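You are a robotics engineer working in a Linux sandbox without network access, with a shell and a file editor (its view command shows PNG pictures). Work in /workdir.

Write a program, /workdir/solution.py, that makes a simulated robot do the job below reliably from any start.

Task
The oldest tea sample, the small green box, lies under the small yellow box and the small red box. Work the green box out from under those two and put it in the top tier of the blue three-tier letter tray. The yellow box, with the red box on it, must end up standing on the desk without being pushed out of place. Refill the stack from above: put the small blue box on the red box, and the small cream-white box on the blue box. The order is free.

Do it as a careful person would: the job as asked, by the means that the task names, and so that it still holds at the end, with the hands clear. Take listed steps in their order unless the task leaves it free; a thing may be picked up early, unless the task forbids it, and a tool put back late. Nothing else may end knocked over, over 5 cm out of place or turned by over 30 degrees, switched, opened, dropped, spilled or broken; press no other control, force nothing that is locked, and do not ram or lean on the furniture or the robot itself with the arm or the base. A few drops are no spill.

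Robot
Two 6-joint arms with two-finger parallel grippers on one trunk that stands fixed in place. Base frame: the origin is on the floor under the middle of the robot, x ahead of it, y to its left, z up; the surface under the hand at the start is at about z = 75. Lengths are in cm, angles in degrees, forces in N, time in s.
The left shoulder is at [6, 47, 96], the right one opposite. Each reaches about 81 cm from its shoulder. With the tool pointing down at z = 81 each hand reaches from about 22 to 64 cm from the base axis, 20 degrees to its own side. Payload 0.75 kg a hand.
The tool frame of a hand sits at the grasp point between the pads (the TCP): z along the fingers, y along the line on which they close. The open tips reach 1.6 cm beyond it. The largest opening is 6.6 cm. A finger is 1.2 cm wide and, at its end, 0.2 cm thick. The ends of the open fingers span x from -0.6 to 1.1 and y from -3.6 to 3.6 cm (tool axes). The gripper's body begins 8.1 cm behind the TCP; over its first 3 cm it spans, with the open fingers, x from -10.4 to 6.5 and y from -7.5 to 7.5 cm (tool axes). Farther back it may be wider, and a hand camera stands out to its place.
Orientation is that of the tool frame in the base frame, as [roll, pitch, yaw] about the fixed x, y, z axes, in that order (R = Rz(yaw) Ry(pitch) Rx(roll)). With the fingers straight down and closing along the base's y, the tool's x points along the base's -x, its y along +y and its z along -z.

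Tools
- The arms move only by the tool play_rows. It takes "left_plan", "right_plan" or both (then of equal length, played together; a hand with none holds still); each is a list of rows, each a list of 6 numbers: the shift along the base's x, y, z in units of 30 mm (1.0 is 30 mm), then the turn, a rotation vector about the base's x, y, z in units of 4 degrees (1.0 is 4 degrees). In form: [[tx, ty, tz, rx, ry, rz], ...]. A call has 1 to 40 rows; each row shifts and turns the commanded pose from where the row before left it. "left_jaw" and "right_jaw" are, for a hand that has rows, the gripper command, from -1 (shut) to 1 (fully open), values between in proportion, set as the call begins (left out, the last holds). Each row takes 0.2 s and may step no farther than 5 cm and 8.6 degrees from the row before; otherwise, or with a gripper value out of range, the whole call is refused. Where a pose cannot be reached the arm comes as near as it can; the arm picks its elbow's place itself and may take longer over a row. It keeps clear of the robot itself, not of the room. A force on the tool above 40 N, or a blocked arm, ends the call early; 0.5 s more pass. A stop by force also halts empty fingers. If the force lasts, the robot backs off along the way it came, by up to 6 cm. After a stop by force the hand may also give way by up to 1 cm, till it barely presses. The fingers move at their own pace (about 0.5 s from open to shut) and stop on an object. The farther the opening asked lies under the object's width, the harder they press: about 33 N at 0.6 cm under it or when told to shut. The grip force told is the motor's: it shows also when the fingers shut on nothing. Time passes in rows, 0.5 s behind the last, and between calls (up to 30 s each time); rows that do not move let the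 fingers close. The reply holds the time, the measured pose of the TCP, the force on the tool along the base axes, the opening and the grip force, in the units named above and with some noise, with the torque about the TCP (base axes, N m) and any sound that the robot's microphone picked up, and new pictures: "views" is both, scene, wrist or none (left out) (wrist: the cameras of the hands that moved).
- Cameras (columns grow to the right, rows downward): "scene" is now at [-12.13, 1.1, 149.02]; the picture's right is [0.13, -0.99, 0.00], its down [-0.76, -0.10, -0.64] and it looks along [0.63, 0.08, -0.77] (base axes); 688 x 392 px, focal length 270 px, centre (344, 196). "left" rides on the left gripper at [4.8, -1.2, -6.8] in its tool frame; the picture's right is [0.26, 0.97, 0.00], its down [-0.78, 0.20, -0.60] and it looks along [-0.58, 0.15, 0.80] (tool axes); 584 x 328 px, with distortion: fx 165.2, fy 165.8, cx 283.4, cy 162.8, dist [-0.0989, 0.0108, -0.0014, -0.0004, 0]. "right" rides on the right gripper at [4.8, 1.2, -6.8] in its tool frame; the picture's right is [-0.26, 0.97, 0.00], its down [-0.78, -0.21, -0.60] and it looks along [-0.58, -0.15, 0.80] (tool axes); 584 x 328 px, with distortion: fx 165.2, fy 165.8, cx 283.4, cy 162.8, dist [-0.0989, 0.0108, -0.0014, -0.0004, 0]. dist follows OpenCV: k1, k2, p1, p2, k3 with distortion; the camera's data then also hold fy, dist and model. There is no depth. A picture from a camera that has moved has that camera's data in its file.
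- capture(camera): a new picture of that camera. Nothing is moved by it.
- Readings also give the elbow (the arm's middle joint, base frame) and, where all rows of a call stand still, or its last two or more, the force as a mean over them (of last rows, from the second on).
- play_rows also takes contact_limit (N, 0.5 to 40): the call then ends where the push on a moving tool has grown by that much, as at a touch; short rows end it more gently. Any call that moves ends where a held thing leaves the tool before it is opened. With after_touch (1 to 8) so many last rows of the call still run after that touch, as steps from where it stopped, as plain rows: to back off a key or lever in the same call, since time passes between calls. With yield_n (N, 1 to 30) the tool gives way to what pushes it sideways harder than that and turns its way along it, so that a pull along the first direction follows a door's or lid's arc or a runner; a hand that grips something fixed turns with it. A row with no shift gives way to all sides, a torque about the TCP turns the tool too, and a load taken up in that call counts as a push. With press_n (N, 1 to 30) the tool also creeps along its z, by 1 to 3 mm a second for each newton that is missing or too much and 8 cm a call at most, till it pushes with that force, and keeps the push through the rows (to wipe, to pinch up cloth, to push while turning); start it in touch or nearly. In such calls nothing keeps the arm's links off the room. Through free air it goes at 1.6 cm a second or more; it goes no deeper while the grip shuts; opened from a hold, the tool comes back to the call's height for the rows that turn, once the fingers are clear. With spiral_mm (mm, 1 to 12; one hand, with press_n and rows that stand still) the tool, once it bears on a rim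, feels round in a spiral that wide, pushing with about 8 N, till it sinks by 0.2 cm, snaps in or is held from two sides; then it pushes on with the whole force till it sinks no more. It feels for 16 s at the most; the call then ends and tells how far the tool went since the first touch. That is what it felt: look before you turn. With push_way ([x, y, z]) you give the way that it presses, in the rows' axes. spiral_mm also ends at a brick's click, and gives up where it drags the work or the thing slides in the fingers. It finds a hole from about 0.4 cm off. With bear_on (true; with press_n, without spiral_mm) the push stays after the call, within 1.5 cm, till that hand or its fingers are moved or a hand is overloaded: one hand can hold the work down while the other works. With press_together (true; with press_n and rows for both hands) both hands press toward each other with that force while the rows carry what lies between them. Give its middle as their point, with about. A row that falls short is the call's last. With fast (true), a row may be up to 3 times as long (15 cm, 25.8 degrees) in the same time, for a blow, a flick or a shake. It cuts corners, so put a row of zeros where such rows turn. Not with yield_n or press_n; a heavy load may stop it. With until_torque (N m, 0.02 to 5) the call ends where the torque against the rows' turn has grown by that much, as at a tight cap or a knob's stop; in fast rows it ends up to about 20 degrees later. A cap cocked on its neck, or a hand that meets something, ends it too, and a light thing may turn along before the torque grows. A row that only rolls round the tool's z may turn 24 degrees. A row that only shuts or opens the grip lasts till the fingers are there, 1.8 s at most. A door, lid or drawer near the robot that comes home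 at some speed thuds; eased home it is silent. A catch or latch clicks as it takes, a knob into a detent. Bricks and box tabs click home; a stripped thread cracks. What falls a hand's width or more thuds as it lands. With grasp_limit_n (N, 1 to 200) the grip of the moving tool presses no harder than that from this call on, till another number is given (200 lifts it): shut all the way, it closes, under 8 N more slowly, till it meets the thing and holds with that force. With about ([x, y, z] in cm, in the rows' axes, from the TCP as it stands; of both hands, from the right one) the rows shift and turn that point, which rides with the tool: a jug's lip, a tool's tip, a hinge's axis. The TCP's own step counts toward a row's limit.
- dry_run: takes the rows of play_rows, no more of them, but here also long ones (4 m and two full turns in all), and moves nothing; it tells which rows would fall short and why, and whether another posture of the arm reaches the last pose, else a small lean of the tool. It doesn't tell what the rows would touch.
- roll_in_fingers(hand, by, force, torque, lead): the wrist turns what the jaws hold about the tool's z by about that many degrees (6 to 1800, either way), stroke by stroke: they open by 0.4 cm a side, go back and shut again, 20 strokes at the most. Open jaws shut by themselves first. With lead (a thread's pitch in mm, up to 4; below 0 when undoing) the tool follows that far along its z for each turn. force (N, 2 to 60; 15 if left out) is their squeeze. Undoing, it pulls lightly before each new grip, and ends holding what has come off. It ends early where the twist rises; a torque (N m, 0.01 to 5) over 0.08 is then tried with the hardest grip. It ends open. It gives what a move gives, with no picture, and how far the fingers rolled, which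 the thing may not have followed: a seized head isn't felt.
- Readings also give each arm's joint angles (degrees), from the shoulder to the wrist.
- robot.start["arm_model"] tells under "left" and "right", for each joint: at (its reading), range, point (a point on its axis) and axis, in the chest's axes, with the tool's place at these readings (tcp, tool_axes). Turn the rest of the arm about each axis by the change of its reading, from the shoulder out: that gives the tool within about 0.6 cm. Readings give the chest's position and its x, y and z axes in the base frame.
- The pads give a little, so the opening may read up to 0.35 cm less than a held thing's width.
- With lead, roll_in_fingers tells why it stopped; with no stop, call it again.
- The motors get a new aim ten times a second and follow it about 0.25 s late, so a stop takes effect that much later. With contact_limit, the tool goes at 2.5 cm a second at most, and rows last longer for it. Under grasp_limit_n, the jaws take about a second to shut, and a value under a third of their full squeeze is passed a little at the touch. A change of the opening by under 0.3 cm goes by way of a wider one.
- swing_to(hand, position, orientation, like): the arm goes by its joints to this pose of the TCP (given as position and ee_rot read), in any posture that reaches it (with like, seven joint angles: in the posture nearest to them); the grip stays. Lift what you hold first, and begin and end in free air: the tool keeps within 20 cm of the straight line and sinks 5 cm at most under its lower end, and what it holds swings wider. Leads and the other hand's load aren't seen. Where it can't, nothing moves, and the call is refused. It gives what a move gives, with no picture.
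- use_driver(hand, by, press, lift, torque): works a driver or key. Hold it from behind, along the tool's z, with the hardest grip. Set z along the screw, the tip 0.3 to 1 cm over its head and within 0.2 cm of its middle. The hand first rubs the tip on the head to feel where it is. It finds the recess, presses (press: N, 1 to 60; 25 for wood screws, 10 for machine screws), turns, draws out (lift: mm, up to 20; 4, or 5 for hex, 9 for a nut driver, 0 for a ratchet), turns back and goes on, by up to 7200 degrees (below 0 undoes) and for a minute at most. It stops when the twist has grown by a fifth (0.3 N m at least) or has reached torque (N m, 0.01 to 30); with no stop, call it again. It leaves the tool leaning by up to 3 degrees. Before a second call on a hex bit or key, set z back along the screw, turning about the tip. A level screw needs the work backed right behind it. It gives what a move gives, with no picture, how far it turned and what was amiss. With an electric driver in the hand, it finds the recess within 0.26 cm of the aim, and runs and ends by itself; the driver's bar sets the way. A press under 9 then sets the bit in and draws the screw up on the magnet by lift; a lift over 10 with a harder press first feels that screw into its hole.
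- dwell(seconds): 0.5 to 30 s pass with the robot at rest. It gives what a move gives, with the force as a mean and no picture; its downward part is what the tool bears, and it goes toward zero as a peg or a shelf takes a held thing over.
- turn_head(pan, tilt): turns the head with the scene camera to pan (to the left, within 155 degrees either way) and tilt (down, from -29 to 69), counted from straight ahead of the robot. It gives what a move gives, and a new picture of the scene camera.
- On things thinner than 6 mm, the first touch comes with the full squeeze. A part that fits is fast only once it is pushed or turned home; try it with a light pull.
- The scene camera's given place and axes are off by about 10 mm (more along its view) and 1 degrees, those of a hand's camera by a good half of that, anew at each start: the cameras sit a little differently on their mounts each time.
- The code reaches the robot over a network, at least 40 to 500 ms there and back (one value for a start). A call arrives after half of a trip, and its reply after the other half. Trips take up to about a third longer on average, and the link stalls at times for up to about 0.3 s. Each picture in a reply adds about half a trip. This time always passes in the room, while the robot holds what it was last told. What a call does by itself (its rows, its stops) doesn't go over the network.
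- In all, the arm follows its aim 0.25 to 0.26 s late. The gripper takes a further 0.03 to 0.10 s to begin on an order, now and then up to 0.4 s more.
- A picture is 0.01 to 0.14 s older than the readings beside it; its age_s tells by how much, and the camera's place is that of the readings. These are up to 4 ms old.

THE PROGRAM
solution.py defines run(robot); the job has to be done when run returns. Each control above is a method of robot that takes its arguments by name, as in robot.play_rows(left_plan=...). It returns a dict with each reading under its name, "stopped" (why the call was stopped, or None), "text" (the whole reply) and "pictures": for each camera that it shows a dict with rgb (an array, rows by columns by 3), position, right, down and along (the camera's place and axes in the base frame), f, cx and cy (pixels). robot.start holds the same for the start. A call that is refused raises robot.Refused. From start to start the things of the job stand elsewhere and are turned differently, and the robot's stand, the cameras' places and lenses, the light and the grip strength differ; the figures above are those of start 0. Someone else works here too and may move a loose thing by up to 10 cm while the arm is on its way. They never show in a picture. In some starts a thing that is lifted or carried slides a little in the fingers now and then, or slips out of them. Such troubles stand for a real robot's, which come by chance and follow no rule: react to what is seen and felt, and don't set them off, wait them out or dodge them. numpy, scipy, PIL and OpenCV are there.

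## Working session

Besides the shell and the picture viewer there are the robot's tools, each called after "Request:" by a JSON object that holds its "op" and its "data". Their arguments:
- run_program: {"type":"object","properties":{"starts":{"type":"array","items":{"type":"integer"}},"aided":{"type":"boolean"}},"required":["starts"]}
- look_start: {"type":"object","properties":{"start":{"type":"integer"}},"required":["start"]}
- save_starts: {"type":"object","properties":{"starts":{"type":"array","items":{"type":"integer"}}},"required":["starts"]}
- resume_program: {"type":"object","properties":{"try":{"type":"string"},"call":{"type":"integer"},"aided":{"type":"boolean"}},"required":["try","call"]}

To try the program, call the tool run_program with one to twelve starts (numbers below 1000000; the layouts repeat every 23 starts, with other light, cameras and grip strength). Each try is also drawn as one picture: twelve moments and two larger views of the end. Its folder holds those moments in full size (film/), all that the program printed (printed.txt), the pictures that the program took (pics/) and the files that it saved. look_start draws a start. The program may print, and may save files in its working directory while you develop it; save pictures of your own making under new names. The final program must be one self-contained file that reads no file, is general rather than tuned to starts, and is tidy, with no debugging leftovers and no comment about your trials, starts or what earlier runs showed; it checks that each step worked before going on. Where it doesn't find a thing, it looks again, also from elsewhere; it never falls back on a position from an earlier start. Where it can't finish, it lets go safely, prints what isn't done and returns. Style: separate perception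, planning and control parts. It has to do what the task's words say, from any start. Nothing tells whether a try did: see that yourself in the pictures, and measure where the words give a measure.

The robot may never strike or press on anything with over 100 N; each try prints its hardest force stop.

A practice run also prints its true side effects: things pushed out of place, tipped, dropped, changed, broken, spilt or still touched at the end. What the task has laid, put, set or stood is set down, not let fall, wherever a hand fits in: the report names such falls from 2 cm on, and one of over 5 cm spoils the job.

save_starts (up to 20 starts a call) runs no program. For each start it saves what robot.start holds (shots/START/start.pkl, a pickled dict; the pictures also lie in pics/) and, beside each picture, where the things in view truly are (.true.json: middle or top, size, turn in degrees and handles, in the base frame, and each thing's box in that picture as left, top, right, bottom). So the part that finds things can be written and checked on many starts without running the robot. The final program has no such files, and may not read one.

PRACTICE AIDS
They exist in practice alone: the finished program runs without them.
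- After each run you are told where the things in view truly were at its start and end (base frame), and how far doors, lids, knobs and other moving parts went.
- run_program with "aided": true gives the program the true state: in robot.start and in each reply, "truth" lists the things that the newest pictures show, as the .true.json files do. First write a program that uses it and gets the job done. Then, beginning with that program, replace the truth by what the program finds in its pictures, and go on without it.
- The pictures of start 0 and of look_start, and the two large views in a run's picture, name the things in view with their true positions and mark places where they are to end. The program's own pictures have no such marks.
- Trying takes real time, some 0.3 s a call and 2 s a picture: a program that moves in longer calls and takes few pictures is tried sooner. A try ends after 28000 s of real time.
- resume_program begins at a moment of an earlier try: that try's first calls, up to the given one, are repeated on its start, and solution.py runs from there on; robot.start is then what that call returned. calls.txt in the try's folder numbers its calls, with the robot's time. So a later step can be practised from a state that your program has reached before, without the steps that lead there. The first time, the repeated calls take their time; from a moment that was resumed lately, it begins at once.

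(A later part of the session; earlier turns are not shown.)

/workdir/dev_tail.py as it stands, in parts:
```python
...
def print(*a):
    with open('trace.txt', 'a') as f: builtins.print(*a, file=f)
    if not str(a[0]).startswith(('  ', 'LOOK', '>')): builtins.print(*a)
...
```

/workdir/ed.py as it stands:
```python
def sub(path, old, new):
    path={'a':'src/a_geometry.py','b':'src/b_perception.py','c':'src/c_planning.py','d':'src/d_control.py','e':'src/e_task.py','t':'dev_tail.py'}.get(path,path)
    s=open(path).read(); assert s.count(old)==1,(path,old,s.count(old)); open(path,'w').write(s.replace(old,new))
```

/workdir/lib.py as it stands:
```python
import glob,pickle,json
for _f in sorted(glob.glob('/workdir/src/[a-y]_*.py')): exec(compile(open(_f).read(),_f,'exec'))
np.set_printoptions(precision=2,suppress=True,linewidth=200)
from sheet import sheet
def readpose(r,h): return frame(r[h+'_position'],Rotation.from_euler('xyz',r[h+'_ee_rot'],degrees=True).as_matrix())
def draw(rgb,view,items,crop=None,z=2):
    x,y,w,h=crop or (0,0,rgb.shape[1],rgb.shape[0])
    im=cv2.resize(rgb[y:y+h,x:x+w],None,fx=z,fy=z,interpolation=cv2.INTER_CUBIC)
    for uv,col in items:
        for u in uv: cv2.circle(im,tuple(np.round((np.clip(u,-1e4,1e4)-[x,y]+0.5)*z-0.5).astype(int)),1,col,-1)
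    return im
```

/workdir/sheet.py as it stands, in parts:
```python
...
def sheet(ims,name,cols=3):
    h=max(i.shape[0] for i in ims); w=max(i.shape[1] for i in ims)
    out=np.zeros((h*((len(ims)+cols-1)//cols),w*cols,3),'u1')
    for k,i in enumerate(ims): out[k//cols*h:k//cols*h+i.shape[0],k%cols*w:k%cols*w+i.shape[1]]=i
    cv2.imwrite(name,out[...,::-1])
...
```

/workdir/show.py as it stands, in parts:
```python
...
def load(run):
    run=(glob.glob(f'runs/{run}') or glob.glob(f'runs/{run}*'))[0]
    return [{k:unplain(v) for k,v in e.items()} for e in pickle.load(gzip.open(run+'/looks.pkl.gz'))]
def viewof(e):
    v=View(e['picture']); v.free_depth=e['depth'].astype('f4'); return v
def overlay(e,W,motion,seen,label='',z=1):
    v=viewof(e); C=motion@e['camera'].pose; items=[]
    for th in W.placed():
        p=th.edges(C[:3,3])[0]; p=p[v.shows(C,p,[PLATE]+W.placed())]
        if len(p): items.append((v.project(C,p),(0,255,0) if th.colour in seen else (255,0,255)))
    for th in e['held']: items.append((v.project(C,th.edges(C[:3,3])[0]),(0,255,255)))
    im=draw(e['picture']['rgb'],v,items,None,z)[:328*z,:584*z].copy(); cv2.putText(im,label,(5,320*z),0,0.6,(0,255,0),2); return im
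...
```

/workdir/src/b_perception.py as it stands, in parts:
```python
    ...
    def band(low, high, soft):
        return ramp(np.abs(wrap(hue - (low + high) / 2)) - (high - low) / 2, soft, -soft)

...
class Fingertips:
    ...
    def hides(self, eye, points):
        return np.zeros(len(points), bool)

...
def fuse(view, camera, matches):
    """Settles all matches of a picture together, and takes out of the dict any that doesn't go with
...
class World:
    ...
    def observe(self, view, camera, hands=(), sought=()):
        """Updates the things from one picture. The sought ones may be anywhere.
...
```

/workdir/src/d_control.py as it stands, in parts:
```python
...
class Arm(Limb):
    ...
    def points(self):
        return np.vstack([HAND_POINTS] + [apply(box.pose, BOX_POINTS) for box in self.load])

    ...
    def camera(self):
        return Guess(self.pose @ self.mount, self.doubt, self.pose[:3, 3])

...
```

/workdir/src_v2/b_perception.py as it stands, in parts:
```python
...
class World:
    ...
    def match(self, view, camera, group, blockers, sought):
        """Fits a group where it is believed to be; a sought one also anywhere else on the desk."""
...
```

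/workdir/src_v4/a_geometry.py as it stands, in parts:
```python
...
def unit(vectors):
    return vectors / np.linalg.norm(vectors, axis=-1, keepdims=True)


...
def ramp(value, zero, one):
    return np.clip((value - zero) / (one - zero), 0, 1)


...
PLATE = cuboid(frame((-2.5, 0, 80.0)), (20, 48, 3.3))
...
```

View /workdir/view/s.png

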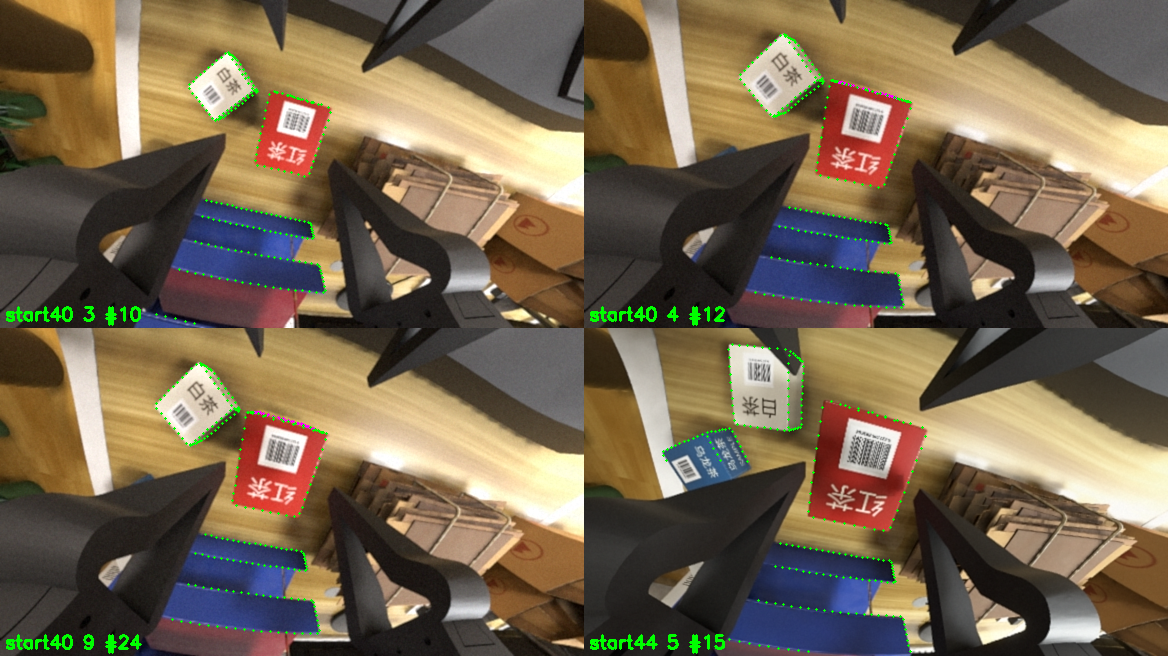

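```bash
cd /workdir && cp -r src src_v5 && python3 - <<'EOF'
from ed import sub
sub('a','''        """Points on the edges that face the eye, each with its edge's direction and, where the
        edge is part of the outline, the direction that leads out of the outline."""
''','''        """Points on the edges that face the eye, each with its edge's direction and, where the
        edge is part of the outline, the direction that leads out of the outline. That one fades
        as the face beside the edge is seen more and more aslant, for then its colour is lost."""
''')
sub('a','''                faces = np.count_nonzero(signs * seen_from > half)
                if faces:
                    outward = unit(np.cross(along, signs * half - seen_from))
                    outward *= (faces == 1) * np.sign(outward @ signs)
''','''                facing = (signs * seen_from - half) / np.linalg.norm(seen_from)
                faces = np.count_nonzero(facing > 0)
                if faces:
                    outward = unit(np.cross(along, signs * half - seen_from))
                    outward *= (faces == 1) * np.sign(outward @ signs) * ramp(facing.max(), 0.08, 0.2)
''')
sub('b','''        lengths = density * outline
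''','''        lengths = density * np.linalg.norm(outward, axis=1)
''')
sub('b','band(-22, 16, 4)','band(-38, 16, 4)')
sub('b','''        motion, doubt = fuse(view, camera, found)
        # What was seen has told where the camera is, which helps with what was not.
''','''        # What is seen beyond doubt tells where the camera is, which helps with the rest.
        motion, doubt = fuse(view, camera, {group: match for group, match in found.items() if match.support >= 0.8})
''')
EOF
python3 t_load.py 016_start44 6; time python3 t_all.py '016_*'
```

```text
-1 0 0.65 24 () [-0.86 -0.03  1.12 -0.94  2.13 -0.53]
-1 1 0.65 24 () [-0.85 -0.03  1.12 -0.81  2.2  -0.54]
-1 2 0.67 25 () [-0.85 -0.02  1.13 -0.86  2.29 -0.66]
0 0 0.67 25 () [-0.84 -0.04  1.12 -0.75  2.22 -0.57]
0 1 0.88 21 () [-0.31 -0.02  1.2  -1.05  2.05 -0.71]
0 2 0.71 22 () [-0.62 -0.04  1.16 -0.75  2.36 -0.67]
016_start39  8: weak tray 0.66/26 (0.7s) | 11: weak yellow 0.62/35 (0.8s) | 20: ~white 1.00/15 d2.5 -14 (0.5s) | 21: ~tray 0.91/62 d0.8 1, ~white 0.79/22 d0.9 6 (0.6s) | 23: weak yellow 0.60/27 (0.7s) | 24: weak yellow 0.67/31 (0.7s) | 27: ~tray 1.00/23 d1.3 -1 (0.5s)
016_start40  3: weak green 0.67/35 (0.7s) | 4: +green 1.00/28 d0.1 (0.5s) | 8: MISSING (np.str_('yellow'),), weak green 0.69/35 (0.6s) | 9: +green 1.00/27 d0.1 (0.5s) | 14: +green 1.00/27 d0.1 (0.5s) | 18: +green 1.00/27 d0.2 (0.5s) | 19: +green 1.00/27 d0.2 (0.5s) | 24: +green 1.00/27 d0.2 (0.5s) | 28: +green 1.00/27 d0.5 (0.7s) | 29: +green 1.00/27 d0.1 (0.5s) | 33: +green 1.00/27 d0.3 (0.5s) | 34: +green 1.00/27 d0.0 (0.5s) | 39: +green 1.00/27 d0.1 (0.7s) | 43: +green 1.00/28 d0.3 (0.5s) | 44: +green 1.00/28 d0.0 (0.5s) | 48: +green 1.00/28 d0.4 (0.6s) | 49: +green 1.00/28 d0.0 (0.5s) | 53: +green 1.00/28 d0.5 (0.7s) | 54: +green 1.00/27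 d0.0 (0.5s) | 58: +green 0.96/26 d0.3 (0.6s) | 59: +green 1.00/27 d0.1 (0.6s) | 63: +green 1.00/27 d0.4 (0.6s) | 64: +green 1.00/27 d0.0 (0.5s) | 68: +green 1.00/27 d0.1 (0.7s) | 69: +green 1.00/27 d0.0 (0.5s)
016_start41  3: +green 1.00/28 d0.4 (0.6s) | 5: weak green 0.69/36 (0.8s) | 12: weak yellow 0.67/43 (0.9s) | 27: -yellow (0.9s)
016_start42  8: weak tray 0.70/17 (0.6s) | 9: -blue (0.5s) | 11: weak yellow 0.69/43 (1.0s) | 19: weak green 0.59/11 (1.5s) | 20: weak blue 0.70/22, -green (1.3s) | 25: weak yellow 0.62/26 (0.4s)
016_start43  1: ~green 0.95/92 d0.4 -0, ~white 0.91/20 d21.4 -97 (2.7s) | 2: ~tray 0.95/37 d0.4 1 (0.5s) | 15: weak yellow 0.56/33 (0.8s) | 23: -white (0.6s) | 25: -white, +yellow 1.00/10 d0.1 (0.7s) | 29: ~tray 0.85/51 d0.5 -0 (0.7s) | 30: ~tray 1.00/16 d0.5 -1, ~white 0.65/22 d0.7 0 (0.5s) | 31: +yellow 0.58/30 d0.5 (0.8s) | 37: -yellow (0.7s)
016_start44  1: ~green 0.94/79 d1.5 -1, ~white 1.00/36 d0.5 0, ~tray 0.97/77 d2.1 0 (1.0s) | 3: ~tray 0.93/74 d0.7 0 (0.7s) | 5: ~tray 1.00/50 d0.4 -0 (0.7s) | 6: -white (0.5s) | 10: weak tray 0.65/30 (0.8s) | 12: -white (0.5s) | 14: weak green 0.70/15 (0.7s) | 15: weak tray 0.67/17, weak green 0.61/25 (0.9s) | 16: weak green 0.66/33 (0.6s) | 17: -white (0.3s) | 20: +yellow 0.78/15 d0.1 (0.8s) | 36: +yellow 0.78/16 d0.0 (0.8s) | 41: -green (0.5s) | 43: +yellow 0.67/29 d0.1, -green (1.0s) | 44: MISSING (np.str_('blue'),) (0.7s) | 45: -green (0.8s)
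real	1m53.100s
user	3m24.984s
sys	0m1.107s
```

```bash
cd /workdir && cat > t_re2.py <<'EOF'
# replay looks with the current code and draw the result: RUN:k,k ...
from show import *
import copy
ims=[]
for a in sys.argv[1:]:
    run,ks=a.split(':'); L=load(run)
    for k in map(int,ks.split(',')):
        e=L[k]; v=viewof(e); W=copy.deepcopy(e['before']); W.fixed=[PLATE]
        seen,mo,d=W.observe(v,e['camera'],e['blockers'],e['sought'])
        print(run,k,{c:'%.2f/%d'%(m.support,m.seen) for c,m in seen.items()})
        ims.append(overlay(e,W,mo,seen,f'{run[4:]} {k}'))
sheet(ims,'view/s.png',3 if len(ims)>4 else 2)
EOF
python3 t_re2.py 016_start39:20,11 016_start40:8 016_start41:27 016_start43:1,15,37 016_start44:15,44
```

```text
016_start39 20 {'tray': '1.00/46', 'white': '1.00/15', 'yellow': '1.00/15', 'red': '1.00/15'}
016_start39 11 {'tray': '1.00/78', 'blue': '1.00/20', 'white': '1.00/20', 'yellow': '0.62/35', 'red': '0.62/35'}
016_start40 8 {'tray': '1.00/67', 'green': '0.69/35', 'red': '0.69/35', 'white': '0.98/25'}
016_start41 27 {'tray': '1.00/62', 'blue': '1.00/15'}
016_start43 1 {'green': '0.95/92', 'yellow': '0.95/92', 'red': '0.95/92', 'blue': '1.00/13', 'tray': '0.99/75', 'white': '0.91/20'}
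016_start43 15 {'tray': '0.98/62', 'blue': '0.89/41', 'white': '1.00/15', 'yellow': '0.56/33', 'red': '0.56/33'}
016_start43 37 {'tray': '0.98/98', 'white': '0.96/33'}
016_start44 15 {'tray': '0.67/17', 'green': '0.61/25', 'blue': '0.98/19', 'white': '0.86/40'}
016_start44 44 {'tray': '0.94/86', 'yellow': '0.70/20', 'red': '0.70/20', 'white': '0.88/15'}
```

View /workdir/view/s.png

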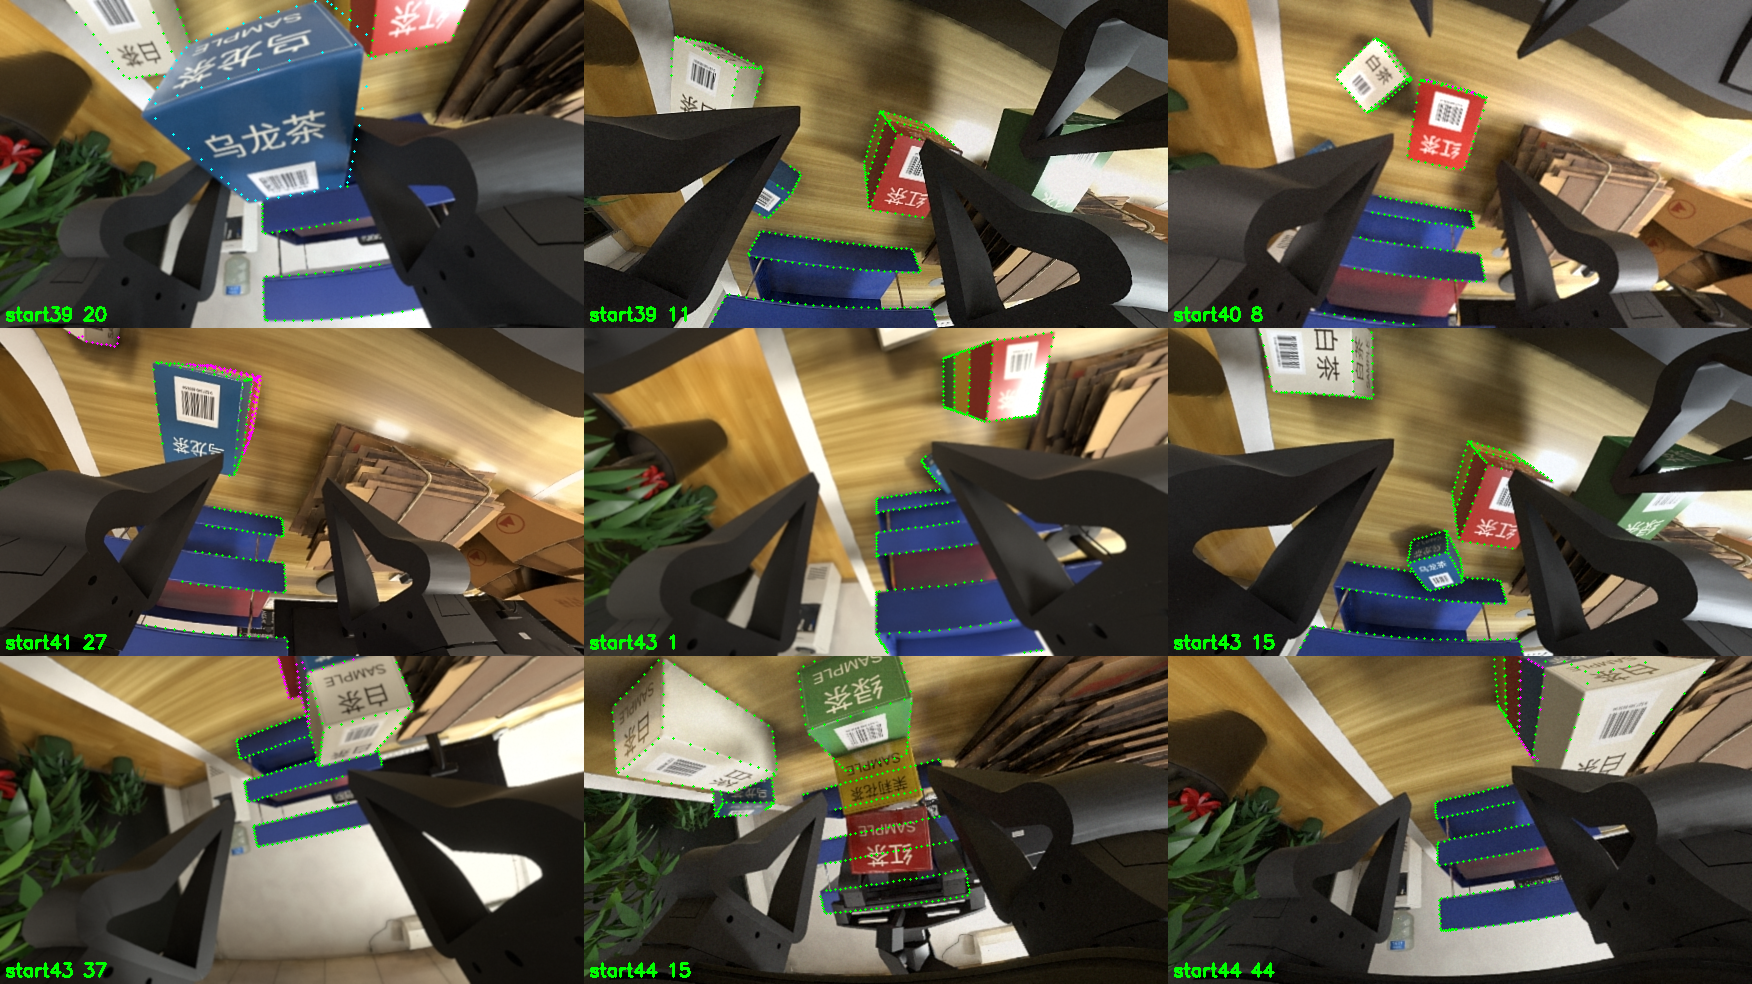

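```bash
cd /workdir && python3 - <<'EOF'
from ed import sub
sub('b','''        return camera, points[keep], along[keep], outward[keep], colours[keep]
''','''        for thing in self.things:
            keep &= (colours == thing.colour) | ~thing.hides(camera[:3, 3], points - 0.2 * outward)
        return camera, points[keep], along[keep], outward[keep], colours[keep]
''')
sub('a','ramp(facing.max(), 0.08, 0.2)','ramp(facing.max(), 0.08, 0.28)')
EOF
python3 t_load.py 016_start44 6; time python3 t_all.py '01[56]_*' | sed 's/ ([0-9.]*s)//g; s/ | [0-9]*: +green 1.00[^|]*//g'
```

```text
-1 0 0.66 21 () [-0.86 -0.03  1.12 -0.98  2.15 -0.5 ]
-1 1 0.66 21 () [-0.85 -0.03  1.12 -0.82  2.23 -0.52]
-1 2 0.68 22 () [-0.85 -0.02  1.13 -0.87  2.34 -0.72]
0 0 0.88 22 () [-0.31 -0.    1.19 -1.48  2.2  -0.51]
0 1 0.88 22 () [-0.31  0.02  1.2  -1.72  1.77 -0.61]
0 2 0.88 21 () [-0.31 -0.03  1.2  -0.98  2.07 -0.71]
015_start24  8: weak tray 0.67/25 | 11: weak yellow 0.63/27 | 37: ~tray 0.99/139 d3.1 -5, -green, ~white 0.99/30 d1.3 -4 | 44: -green
015_start29  0: ~green 0.96/54 d1.6 -180, ~blue 0.97/37 d1.6 0, ~white 0.95/38 d1.6 0, ~tray 0.99/187 d1.6 0 | 5: weak white 0.63/16 | 8: ~tray 0.65/27 d0.0 180 | 11: +blue 1.00/10 d0.2, weak yellow 0.63/34 | 12: ~tray 0.86/80 d0.3 180 | 16: ~tray 1.00/81 d0.8 -2, ~yellow 0.95/35 d0.2 9 | 20: ~tray 0.83/63 d1.6 177, ~yellow 0.83/34 d0.5 2 | 21: ~tray 0.71/51 d1.1 -176, ~yellow 1.00/19 d0.6 -1 | 22: ~tray 0.87/23 d0.9 175, -yellow | 27: weak yellow 0.67/18 | 29: ~tray 1.00/36 d0.4 0, ~white 1.00/36 d0.6 0, ~yellow 1.00/19 d0.4 0 | 33: weak yellow 0.59/16 | 34: ~tray 0.86/170 d0.1 179 | 35: MISSING (np.str_('blue'),) | 36: -green
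015_start37  3: +green 1.00/35 d0.2 | 7: ~tray 0.97/29 d0.0 180 | 12: ~tray 0.73/67 d1.3 -179 | 20: ~white 0.98/10 d1.2 3 | 22: -white | 28: +yellow 1.00/17 d0.2 | 30: -green
015_start38  9: ~tray 0.96/24 d0.0 180 | 13: ~tray 0.80/76 d0.2 179 | 30: MISSING (np.str_('blue'),)
016_start39  8: weak tray 0.66/26 | 11: weak yellow 0.65/26 | 20: ~white 1.00/16 d2.5 -14 | 21: ~tray 0.91/62 d0.8 1, ~white 0.79/22 d0.9 6 | 23: weak yellow 0.61/23 | 27: ~tray 1.00/23 d1.2 -1
016_start40  4: +green 1.00/28 d0.1| 14: +green 1.00/27 d0.1| 19: +green 1.00/27 d0.2| 28: +green 0.97/34 d0.1| 33: +green 1.00/27 d0.3 | 34: +green 0.97/35 d0.0| 43: +green 1.00/28 d0.3| 48: +green 1.00/28 d0.3| 53: +green 0.97/35 d0.1| 58: +green 1.00/27 d0.3| 63: +green 1.00/27 d0.3| 68: +green 0.92/32 d0.1
016_start41  3: +green 1.00/28 d0.4, -blue | 12: weak yellow 0.69/30 | 27: -yellow
016_start42  8: weak tray 0.70/17 | 9: -blue | 19: -green | 20: -green | 25: weak yellow 0.67/20
016_start43  1: ~green 0.97/92 d0.4 -0, ~white 0.91/20 d21.4 -97 | 2: ~tray 0.95/37 d0.4 1 | 15: weak yellow 0.58/25 | 23: -white | 25: -white | 29: ~tray 0.85/51 d0.5 -0 | 30: ~tray 1.00/16 d0.5 -1, ~white 0.69/20 d0.7 1 | 37: -yellow
016_start44  1: ~green 0.95/69 d1.5 -2, ~white 1.00/36 d0.5 0, ~tray 0.97/77 d2.1 -0 | 3: ~tray 0.93/74 d0.7 0 | 5: ~tray 1.00/50 d0.4 -0 | 6: -white | 8: -blue | 10: weak tray 0.65/30 | 12: -white | 14: weak green 0.70/15 | 15: weak tray 0.67/17, weak green 0.61/25 | 16: weak green 0.66/33 | 17: -white | 20: +yellow 0.84/12 d0.1 | 36: +yellow 0.85/15 d0.0 | 41: -green | 43: MISSING (np.str_('red'),), +yellow 0.68/25 d0.1, -green | 44: MISSING (np.str_('blue'),), weak yellow 0.68/18 | 45: -green
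real	2m32.744s
user	4m48.427s
sys	0m1.623s
```

```bash
cd /workdir && python3 t_re2.py 016_start44:41,43,45 015_start37:30 016_start42:19 015_start29:36; sed -n 5,32p runs/016_start43/trace.txt | cut -c1-200
```

```text
016_start44 41 {'tray': '0.98/60', 'yellow': '0.87/21', 'red': '0.87/21', 'blue': '0.87/21'}
016_start44 43 {'tray': '0.97/117', 'yellow': '0.68/25', 'blue': '0.68/25', 'white': '0.99/26'}
016_start44 45 {'tray': '0.98/124', 'yellow': '0.98/43', 'red': '0.98/43', 'blue': '0.98/43', 'white': '1.00/20'}
015_start37 30 {'tray': '1.00/65', 'yellow': '0.96/104', 'red': '0.96/104', 'blue': '0.96/104', 'white': '0.96/104'}
016_start42 19 {'tray': '0.93/55', 'white': '0.98/27', 'yellow': '0.92/63', 'red': '0.92/63'}
015_start29 36 {'tray': '0.95/148', 'yellow': '0.83/57', 'red': '0.83/57', 'blue': '0.83/57', 'white': '0.83/57'}
  #1 t4 l n7 to (32.00 31.00 107.00 az-0.0 t0.0) miss [-0.16 -0.1   0.29] [-0.2  0.1  0. ] F[11. -7.  6.] w6.59  
  #2 t7 r n11 to (30.00 -33.00 107.00 az-0.0 t0.0) miss [-0.22 -0.05  0.64] [ 0.7  0.1 -0. ] F[9. 6. 6.] w6.59  
LOOK 0 #3 [ 0.43  0.06 -0.66 -0.22 -0.88 -0.36] green[s0.73 n75 31.8 4.0 0] blue[s0.83 n36 46.6 1.1 34] white[s0.96 n27 22.2 -4.9 95] tray[s0.99 n187 65.1 0.7 0] cpu 7.3
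  #4 t20 r n11 to (34.00 -9.00 101.00 az-0.0 t-5.0) miss [ 0.21 -0.15 -0.6 ] [-0.4 -0.2 -0.2] F[-11. -15.  -6.] w6.59  
LOOK 1 #5 [ 0.32 -1.2   0.1  -1.14 -1.07  3.58] green[s0.95 n92 32.1 4.9 0] blue[s1.00 n13 46.9 2.0 33] white[s0.86 n14 22.4 -3.8 97] tray[s0.99 n75 65.4 1.4 -0] cpu 0.7
> ease
> shove white  
  #6 t26 r n9 to (21.66 -3.05 88.10 az0.0 t0.0) miss [-0.12 -0.39 -0.07] [-0.9  0.   0.2] F[1. 2. 5.] w6.59  
  #7 jaw r 2.5 -> w2.53 moved [-0.06 -0.05 -0.42 -0.01 -0.1  -0.2 ] F[1. 1. 3.] 0.0
  #8 t31 r n1 to (21.66 -3.05 88.10 az0.0 t0.0) miss [0.02 0.25 0.25] [ 0.2 -0.4 -0.1] F[ -5. -15.  -1.] w2.53  
  #9 t32 r n1 to (21.66 -3.05 88.10 az0.0 t0.0) miss [-0.12 -0.16 -0.24] [-0.3  0.4 -0. ] F[-0.  1.  3.] w2.53  
  #10 t34 r n1 to (21.66 -3.05 88.10 az0.0 t0.0) miss [ 0.   -0.04  0.02] [0.  0.2 0. ] F[-0.  1. -6.] w2.53  
LOOK 2 #11 [ 0.01 -0.    0.79  1.01  1.88  0.94] tray[s0.95 n37 64.6 1.3 -3] blue[s0.95 n13 46.4 2.2 34] white[s0.83 n29 22.5 -3.9 96] cpu 0.6
  #12 t38 r n3 to (21.79 -3.17 83.10 az-0.6 t0.0) miss [ 0.16 -0.18  0.21] [ 0.1 -0.   0.3] F[2. 2. 5.] w2.53  
  #13 t39 r n1 to (21.79 -3.17 83.10 az-0.6 t0.0) miss [0.05 0.05 0.02] [-0.  -0.1 -0.4] F[ -4. -15.   3.] w2.53  
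LOOK 3 #14 [-0.35  0.03  0.01 -0.28 -0.52  0.17] tray[s1.00 n30 64.8 1.3 -2] blue[s1.00 n18 46.7 2.1 35] cpu 0.7
> TROUBLE shove the white box is not seen where it was
the white box is not seen where it was
> withdraw right
  #15 jaw r 6.6 -> w6.59 moved [-0.04  0.06  0.01  0.09 -0.11 -0.2 ] F[-2. -8.  3.] 0.0
  #16 t46 r n4 to (21.15 -2.98 86.64 az-0.9 t0.7) miss [0.11 0.29 0.12] [ 0.3 -0.2  0.2] F[ 0. -0. -8.] w6.59  
  #17 t48 r n4 to (20.96 -2.69 90.26 az-0.7 t1.0) miss [ 0.07  0.05 -0.09] [ 0.  -0.   0.1] F[ 1. -1. -8.] w6.59  
  #18 t50 r n4 to (20.73 -2.64 93.67 az-0.6 t1.0) miss [-0.04 -0.03  0.01] [0. 0. 0.] F[ 1. -1. -8.] w6.59  
> search 
  #19 t54 r n14 to (30.00 -33.00 107.00 az-0.0 t0.0) miss [-0.01  0.35  0.46] [ 0.9  0.2 -0. ] F[ 0.  1. -8.] w6.59  
LOOK 4 #20 [ 0.49  0.75 -0.64 -0.2  -0.85 -0.32] tray[s1.00 n183 65.1 1.5 0] green[s0.73 n75 31.9 4.8 0] blue[s0.95 n35 46.6 1.9 33] white[s0.98 n30 23.5 -13.8 97] cpu 3.4
  #21 t63 r n11 to (34.00 -9.00 101.00 az-0.0 t-5.0) miss [ 0.13 -0.21 -0.65] [-1.1  0.4 -0.1] F[-11. -15.  -6.] w6.59  
LOOK 5 #22 [ 0.32 -0.08 -0.91 -0.63 -1.37 -0.86] tray[s0.96 n64 65.2 1.5 -0] green[s0.93 n80 31.9 4.9 0] blue[s1.00 n11 46.7 2.0 33] white[s0.93 n28 23.6 -13.7 97] cpu 0.7
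```

View /workdir/view/s.png

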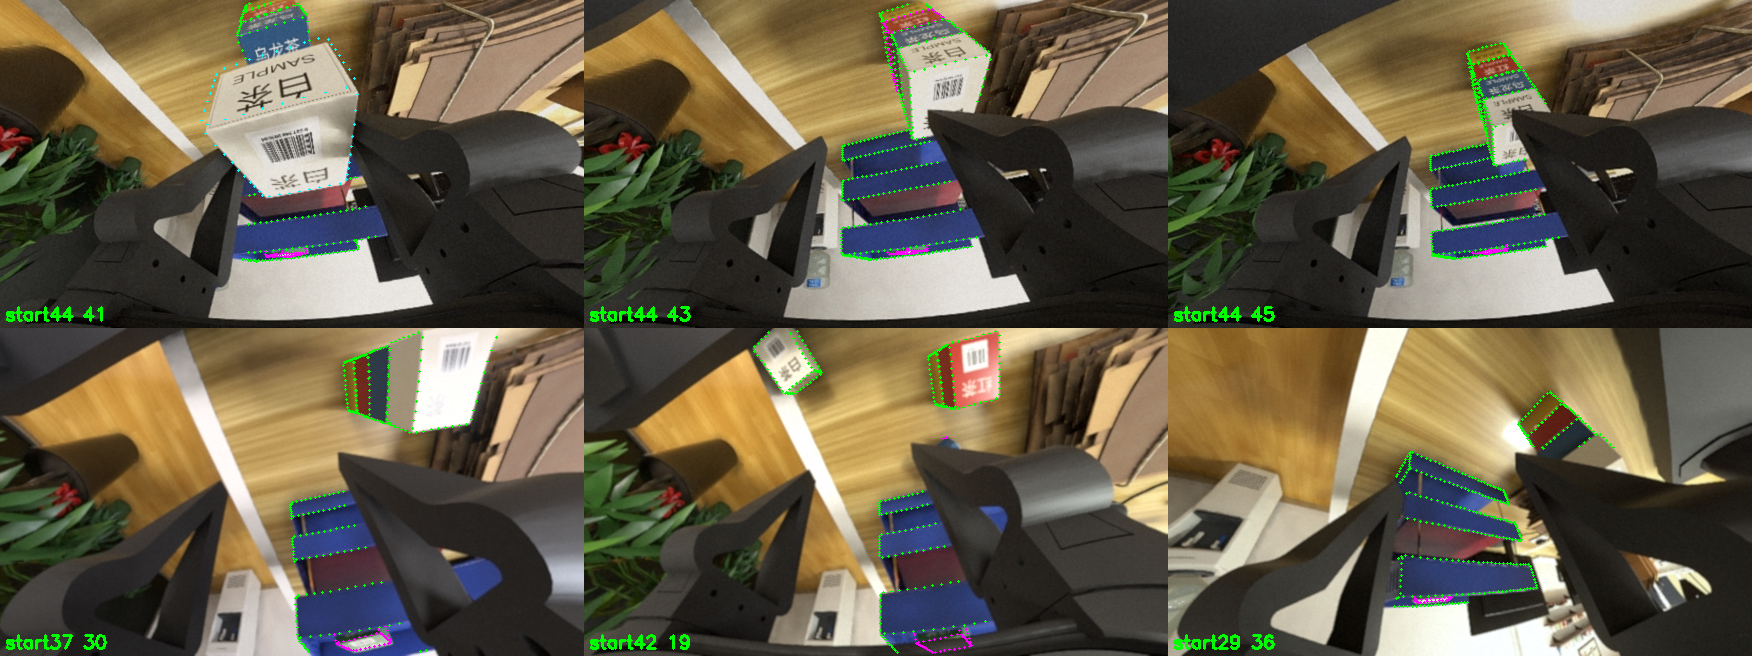

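```bash
cd /workdir && sed -n 128,222p runs/016_start43/trace.txt | cut -c1-185
```

```text
  #97 t235 r n4 to (45.93 1.64 80.42 az33.5 t29.9) miss [-0.02 -0.05  0.14] [0.2 0.2 0.1] F[-12. -16.   4.] w6.59  
  #98 t237 r n4 to (46.34 1.87 78.65 az33.4 t30.0) miss [0.06 0.01 0.14] [ 0.2 -0.2 -0.1] F[-12. -16.   5.] w6.59  
  #99 jaw r 0.0 -> w5.82 moved [ 0.05 -0.01  0.02 -0.06 -0.26 -0.  ] F[-12. -16.   4.] 13.6
  #100 t241 r n4 to (46.45 1.87 82.81 az33.3 t30.4) miss [0.27 0.23 0.02] [ 0.1 -0.2  0. ] F[-0. -0. -8.] w5.82  
> put right 
  #101 t245 r n11 to (31.41 4.70 91.31 az-0.4 t30.4) miss [ 0.26 -0.05 -0.02] [-0.9 -0.8 -0.1] F[ -6. -23.  -2.] w5.82  
   held blue [-0.05 -0.02  0.02 -0.54  0.03 -0.18]
LOOK 23 #102 [-0.14  0.13  0.28 -0.44 -1.27  0.52] tray[s0.97 n29 65.3 1.6 -1] white[s0.87 n13 23.3 -13.9 97] cpu 0.4
  #103 t250 r n5 to (31.37 -1.30 91.31 az-0.4 t30.4) miss [-0.15  0.09  0.27] [ 0.1 -0.2  0.2] F[ 6. 19. -2.] w5.82  
   held blue [-0.01 -0.01 -0.   -0.28 -0.27  0.08]
LOOK 24 #104 [ 0.17  0.73 -0.14  0.44 -0.39 -1.63] tray[s0.95 n41 65.0 1.9 -0] white[s1.00 n15 23.4 -16.0 94] yellow[s0.87 n13 31.7 5.7 -1] cpu 0.4
  #105 t254 r n4 to (31.29 5.75 91.30 az-2.1 t30.2) miss [ 0.21 -0.19 -0.41] [ 0.1  0.  -0.5] F[ -6. -22.  -2.] w5.82  
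  #106 t255 r n1 to (31.29 5.75 91.30 az-2.1 t30.2) miss [0.07 0.11 0.11] [ 0.2 -0.1 -0.1] F[ -7. -25.  -2.] w5.82  
   held blue [ 0.01  0.    0.01  0.11  0.18 -0.22]
LOOK 25 #107 [-0.02 -1.33  0.05 -0.37  0.16  0.72] tray[s0.97 n31 65.2 1.9 -1] white[s1.00 n18 23.4 -14.4 97] cpu 0.4
> lower right  
  #108 t259 r n3 to (31.31 5.14 90.14 az-1.8 t30.3) miss [-0.15 -0.14 -0.21] [-0.6  0.3  0.4] F[ -6. -23.  -0.] w5.82  
  #109 t260 r n3 to (31.29 5.74 88.81 az-2.2 t30.4) miss [0.05 0.11 0.08] [-0.  -0.1 -0. ] F[ -6. -24.  -1.] w5.82  
  #110 t263 r n4 to (31.29 5.74 87.41 az-2.2 t30.4) miss [0.01 0.07 0.28] [ 0.3 -0.4  0. ] F[2. 9. 8.] w5.82  
  #112 jaw r 6.6 -> w6.59 moved [-0.09 -0.05 -0.08 -0.14  0.32 -0.1 ] F[-1. -5.  2.] 0.0
  #113 t269 r n4 to (31.29 5.74 91.31 az-2.2 t30.4) miss [-0.05  0.17 -0.02] [ 0.3 -0.1  0. ] F[-0. -1. -8.] w6.59  
> inspect right blue
  #114 t271 r n5 to (28.02 0.02 94.29 az-2.2 t30.5) miss [ 0.18 -0.1   0.18] [-0.3  0.5 -0.1] F[ 5. 17. -1.] w6.59  
LOOK 26 #115 [ 0.18 -0.07  0.03  0.4  -0.09  0.69] tray[s0.99 n105 64.9 1.5 1] white[s1.00 n28 23.6 -14.2 98] blue[s0.93 n39 31.8 5.9 -2] cpu 0.8
  #116 t276 r n5 to (25.24 6.13 91.29 az-2.2 t30.5) miss [-0.04 -0.33 -0.35] [-0.6 -0.2 -0.2] F[1. 4. 5.] w6.59  
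LOOK 27 #117 [-0.13  0.46  0.    0.05 -0.24 -0.43] tray[s0.90 n92 64.9 1.8 0] white[s1.00 n44 23.5 -13.8 97] yellow[s0.92 n44 31.8 4.7 0] blue[s0.94 n47 31.8 6.3 -1] cpu 0.7
   singly ('blue', array([31.8 ,  6.27]), -1)
  #118 t281 r n6 to (27.87 -3.97 91.29 az-2.2 t30.5) miss [-0.33  0.28  0.55] [0.7 0.1 0.4] F[-0.  3.  6.] w6.59  
LOOK 28 #119 [ 0.11 -0.07  0.04 -0.08  0.31  0.37] tray[s0.97 n93 64.9 1.7 1] white[s1.00 n28 23.5 -13.8 97] yellow[s0.78 n46 31.8 4.8 -0] cpu 0.7
   singly ('blue', array([31.77,  6.31]), -2)
> transfer white 
> shove white 
  #120 t288 r n8 to (22.46 -13.78 88.10 az0.0 t0.0) miss [0.14 0.11 0.75] [ 0.5 -0.2 -0.9] F[ 6. 13. -4.] w6.59  
  #121 jaw r 2.5 -> w2.50 moved [-0.05 -0.19 -0.05 -0.29  0.13  0.21] F[ 3.  8. -4.] 0.2
  #122 t293 r n1 to (22.46 -13.78 88.10 az0.0 t0.0) miss [ 0.08 -0.1   0.01] [ 0.1 -0.1 -0.3] F[1. 2. 6.] w2.50  
LOOK 29 #123 [ 0.2  -0.39  0.49 -1.58  2.21  0.01] tray[s0.85 n51 64.4 1.6 0] white[s0.86 n31 23.7 -13.7 97] yellow[s0.87 n20 31.7 4.9 -0] cpu 0.6
  #124 t297 r n3 to (22.66 -13.65 83.10 az-0.7 t0.0) miss [-0.   -0.01  0.05] [-0.1  0.2  0.2] F[2. 2. 5.] w2.50  
LOOK 30 #125 [ 0.21 -0.05  0.89 -0.23  1.68  0.12] tray[s1.00 n16 64.5 1.5 1] white[s0.71 n23 24.9 -13.4 96] cpu 0.6
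  !! #126 stopped stopped in row 9 (right hand): the force on the tool passed its limit at 40 N (the readings are from after the stop); the commanded pose is now the measured one
  #127 t302 r n7 to (23.91 -13.36 81.10 az-1.3 t0.0) miss [-0.34  0.3   1.85] [ 1.1 -0.4  0.1] F[-1. -1.  4.] w2.69  
  #129 t308 r n4 to (26.27 -12.82 89.93 az-1.2 t0.5) miss [0.48 0.1  0.2 ] [ 0.8 -0.3  0. ] F[-1.  0. -8.] w2.69  
  #130 jaw r 6.6 -> w6.59 moved [ 0.1   0.08  0.17 -0.02 -0.2  -0.  ] F[ 0.  0. -8.] 0.0
LOOK 31 #131 [-0.03 -0.04 -1.6   1.07 -2.77  0.22] tray[s0.99 n39 64.7 1.6 0] white[s0.97 n44 26.8 -13.1 97] cpu 0.7
> transfer white 
  #132 t320 r n27 to (27.43 -17.82 87.00 az97.4 t50.0) miss [-0.14  0.07  0.27] [-0.3  1.5  0.8] F[-10.  -4.   3.] w6.59  
> take right white Grasp(flip=0, tilt=50, back=0.5, up=0.7, lean=25.0)
  #133 t321 r n1 to (27.43 -17.82 87.00 az97.4 t50.0) miss [-0.03 -0.14 -0.17] [-0.3  0.3  0.1] F[4. 1. 3.] w6.59  
LOOK 32 #134 [-0.77 -0.12 -0.31 -1.25  1.94  2.52] tray[s0.95 n36 65.2 1.8 0] white[s0.75 n33 26.8 -13.3 98] yellow[s0.89 n52 31.9 5.1 -2] cpu 0.8
  #135 t325 r n2 to (27.32 -16.65 84.10 az98.1 t50.0) miss [ 0.05 -0.12  0.06] [-0.1  0.3  0. ] F[-7. -7.  5.] w6.59  
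LOOK 33 #136 [ 0.2   0.06  0.04 -0.09  0.15 -0.31] tray[s0.93 n25 65.2 1.7 1] white[s0.76 n32 27.2 -13.4 98] yellow[s0.86 n56 32.4 5.1 -2] cpu 0.7
  #137 t329 r n2 to (27.47 -15.74 82.02 az97.6 t50.0) miss [ 0.04 -0.05  0.01] [ 0.5 -0.4 -0.2] F[-6. -7.  5.] w6.59  
LOOK 34 #138 [-0.01  0.03  0.06 -0.11  0.15 -0.05] tray[s1.00 n21 65.0 1.7 2] white[s0.72 n33 27.2 -13.3 97] yellow[s0.90 n56 32.5 4.9 -1] cpu 0.7
  #139 t333 r n3 to (27.44 -15.09 80.71 az97.3 t50.2) miss [0.04 0.05 0.08] [ 0.1  0.  -0. ] F[-6. -7.  6.] w6.59  
  #140 t335 r n3 to (27.35 -14.46 79.33 az97.3 t50.1) miss [-0.02  0.05  0.  ] [-0.4 -0.1 -0.1] F[-6. -7.  7.] w6.59  
  #141 t336 r n3 to (27.26 -13.82 77.95 az97.3 t50.0) miss [ 0.07 -0.08 -0.07] [-0.  -0.3  0.2] F[-5. -6.  7.] w6.59  
  #142 jaw r 0.0 -> w5.82 moved [-0.03  0.08 -0.01 -0.    0.    0.1 ] F[-3. -5.  5.] 14.8
  #143 t341 r n4 to (27.30 -13.82 81.87 az97.6 t49.9) miss [-0.04  0.14 -0.05] [0.4 0.3 0.1] F[  8.   7. -11.] w5.82  
> put right 
  #144 t348 r n22 to (31.65 0.46 94.87 az-2.8 t49.9) miss [ 0.2  -0.13 -0.91] [-2.2  0.5 -0.6] F[1. 3. 4.] w5.82  
   held white [-0.01 -0.02  0.08 -0.7   0.81  0.13]
LOOK 35 #145 [ 0.37  0.74  0.58 -1.08 -2.58 -0.82] tray[s0.86 n12 65.3 1.7 2] yellow[s1.00 n17 32.1 4.6 -1] cpu 0.3
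  #146 t352 r n3 to (31.49 6.13 94.90 az-2.6 t50.7) miss [ 0.01  0.11 -0.27] [ 0.3 -0.1  0.2] F[ -3. -24.  -2.] w5.82  
   held white [ 0.03  0.    0.01 -0.29  0.57 -0.04]
LOOK 36 #147 [0. 0. 0. 0. 0. 0.]  cpu 0.3
> lower right  
  #148 t356 r n2 to (31.50 6.20 93.54 az-2.7 t51.1) miss [-0.07 -0.08 -0.06] [-0.4  0.4 -0.1] F[1. 4. 5.] w5.82  
  #149 t357 r n2 to (31.49 6.13 92.43 az-2.9 t51.3) miss [ 0.04 -0.04 -0.  ] [-0.1 -0.3 -0. ] F[1. 4. 5.] w5.82  
  #150 t359 r n4 to (31.49 6.13 91.03 az-2.9 t51.3) miss [0.04 0.01 0.45] [-0.  -0.6  0.3] F[1. 3. 8.] w5.82  
  #152 jaw r 6.6 -> w6.59 moved [-0.08 -0.04 -0.11 -0.14  0.33 -0.13] F[-1. -9.  2.] 0.1
  #153 t365 r n4 to (31.49 6.13 94.93 az-2.9 t51.3) miss [-0.03  0.24  0.01] [ 0.1 -0.1  0.2] F[ 1.  2. -7.] w6.59  
> inspect right white
  #154 t368 r n7 to (25.19 0.66 97.94 az-2.7 t51.4) miss [ 0.15 -0.15  0.33] [ 0.2  0.2 -0.4] F[ 1. 19. -1.] w6.59  
LOOK 37 #155 [ 0.05 -0.09 -0.15  0.54 -0.24 -0.2 ] tray[s0.98 n98 65.4 1.7 1] yellow[s0.74 n17 32.1 4.6 -0] white[s0.96 n43 32.0 6.1 -3] cpu 0.6
   singly ('white', array([32.03,  6.09]), -3)
> check
> search 
  !! #156 right hand o row 13 (row 13: joint 4 at its end (1 is at the shoulder); short by 1.0 cm and 3.0 degrees)
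  #157 t375 r n14 to (30.00 -33.00 107.00 az-0.0 t0.0) miss [-0.57  3.93 -0.21] [-0.5 -7.  -1.3] F[ 1.  2. -7.] w6.59  
  !! #158 right hand o row 3 (row 3: joint 4 at its end (1 is at the shoulder); short by 0.8 cm and 3.0 degrees)
  #159 t378 r n4 to (30.00 -33.00 107.00 az-0.0 t0.0) miss [-0.36  2.04  0.05] [-2.1 -5.1 -0.5] F[ 2.  3. -5.] w6.59  
  !! #160 right hand o row 4 (row 4: joint 4 at its end (1 is at the shoulder); short by 1.0 cm and 5.0 degrees)
  #161 t381 r n4 to (30.00 -33.00 107.00 az-0.0 t0.0) miss [-0.07  1.02  0.06] [-2.8 -4.1  0.1] F[-2. -0.  1.] w6.59  
LOOK 38 #162 [ 0.42  0.47 -0.82 -0.07 -0.98 -0.27] tray[s1.00 n188 65.2 1.4 0] yellow[s0.83 n110 31.9 4.7 1] green[s0.98 n46 65.4 -1.6 41] cpu 0.7
  !! #163 right hand o row 5 (row 5: joint 4 at its end (1 is at the shoulder); short by 1.8 cm and 3.0 degrees)
  #164 t386 r n11 to (34.00 -9.00 101.00 az-0.0 t-5.0) miss [ -2.8  -17.03   4.34] [-3.9 -8.1  0.1] F[-8. -9. -7.] w6.59  
  !! #165 right hand o row 3 (row 3: joint 4 at its end (1 is at the shoulder); short by 2.0 cm and 3.0 degrees)
  #166 t389 r n8 to (34.00 -9.00 101.00 az-0.0 t-5.0) miss [ -2.19 -13.24   3.08] [-4.9 -7.5  0.5] F[ -8. -10.  -6.] w6.59  
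  !! #167 right hand o row 3 (row 3: joint 4 at its end (1 is at the shoulder); short by 1.9 cm and 4.0 degrees)
  #168 t392 r n7 to (34.00 -9.00 101.00 az-0.0 t-5.0) miss [-1.6  -9.78  2.05] [-5.3 -7.3  0.6] F[ -8. -12.  -6.] w6.59  
> TROUBLE search the right arm did not get through
the right arm did not get through
> check
> search 
  !! #169 right hand o row 5 (row 5: joint 4 at its end (1 is at the shoulder); short by 1.0 cm and 3.0 degrees)
  #170 t395 r n7 to (30.00 -33.00 107.00 az-0.0 t0.0) miss [ 1.02  6.58 -1.72] [-4.5 -2.8  0.2] F[10. 10.  5.] w6.59  
```

```bash
cd /workdir && python3 - <<'EOF'
import pickle,numpy as np
np.set_printoptions(precision=1,suppress=True,linewidth=200)
C=pickle.load(open('runs/016_start43/calls.pkl','rb'))
am=C[0][2]['arm_model']['right']
for j in (am['joints'] if 'joints' in am else am): print(j)
for i in [128,131,132,143,144,146,153,154,156,158,160,163,165,167,169]:
    r=C[i][2]; print(i,np.array(r['right_position']),np.array(r['right_joint angles']))
EOF
python3 t_re2.py 016_start43:24,29,30,35
```

```text
at
range
point
axis
slides
tcp
tool_axes
128 [ 25.9 -11.4  81.2] [ 61.3  22.7   0.  109.7  -1.2  43.2  68.2]
131 [ 26.4 -11.2  88.6] [ 60.7  14.7   0.  105.3  -1.1  54.7  67.3]
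132 [ 26.9 -16.3  87.1] [  33.8    9.9    0.   134.5   79.1   45.3 -123.5]
143 [ 27.4 -12.2  81.9] [  40.4   22.3    0.   132.2  102.7   40.3 -144.7]
144 [32.   1.8 94. ] [ 78.1  39.    0.   68.1 127.7 -76.6 -78.9]
146 [31.3  7.  94.1] [ 79.5  48.3   0.   49.9 130.4 -79.9 -84.4]
153 [31.3  7.1 94.4] [ 79.7  49.    0.   48.3 130.  -81.  -84.9]
154 [25.1  1.3 97.8] [ 85.3  31.5   0.   73.4 129.7 -80.6 -75. ]
156 [ 29.2 -28.2 106.3] [  42.3  -13.     0.   103.6  175.3  -87.1 -131.9]
158 [ 29.4 -30.1 106.6] [  39.1  -13.5    0.   103.5  175.4  -89.9 -136. ]
160 [ 29.7 -31.1 106.7] [  37.1  -13.6    0.   103.5  175.4  -90.9 -138.7]
163 [ 30.9 -25.3 104.9] [  43.9   -3.6    0.    96.4  175.4  -90.2 -131.5]
165 [ 31.6 -21.4 103.7] [  47.5    3.4    0.    90.5  175.5  -90.6 -128.2]
167 [ 32.2 -18.1 102.7] [  50.2    9.5    0.    84.5  175.5  -91.1 -125.5]
169 [ 30.9 -25.5 104.9] [  43.8   -3.6    0.    96.5  175.3  -90.6 -131.8]
016_start43 24 {'tray': '0.95/41', 'white': '1.00/15', 'yellow': '0.91/10', 'red': '0.91/10'}
016_start43 29 {'tray': '0.85/51', 'white': '0.91/17', 'yellow': '0.87/20', 'red': '0.87/20', 'blue': '0.87/20'}
016_start43 30 {'tray': '1.00/16', 'white': '0.69/20'}
016_start43 35 {'tray': '0.86/12', 'yellow': '1.00/12', 'red': '1.00/12', 'blue': '1.00/12'}
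```

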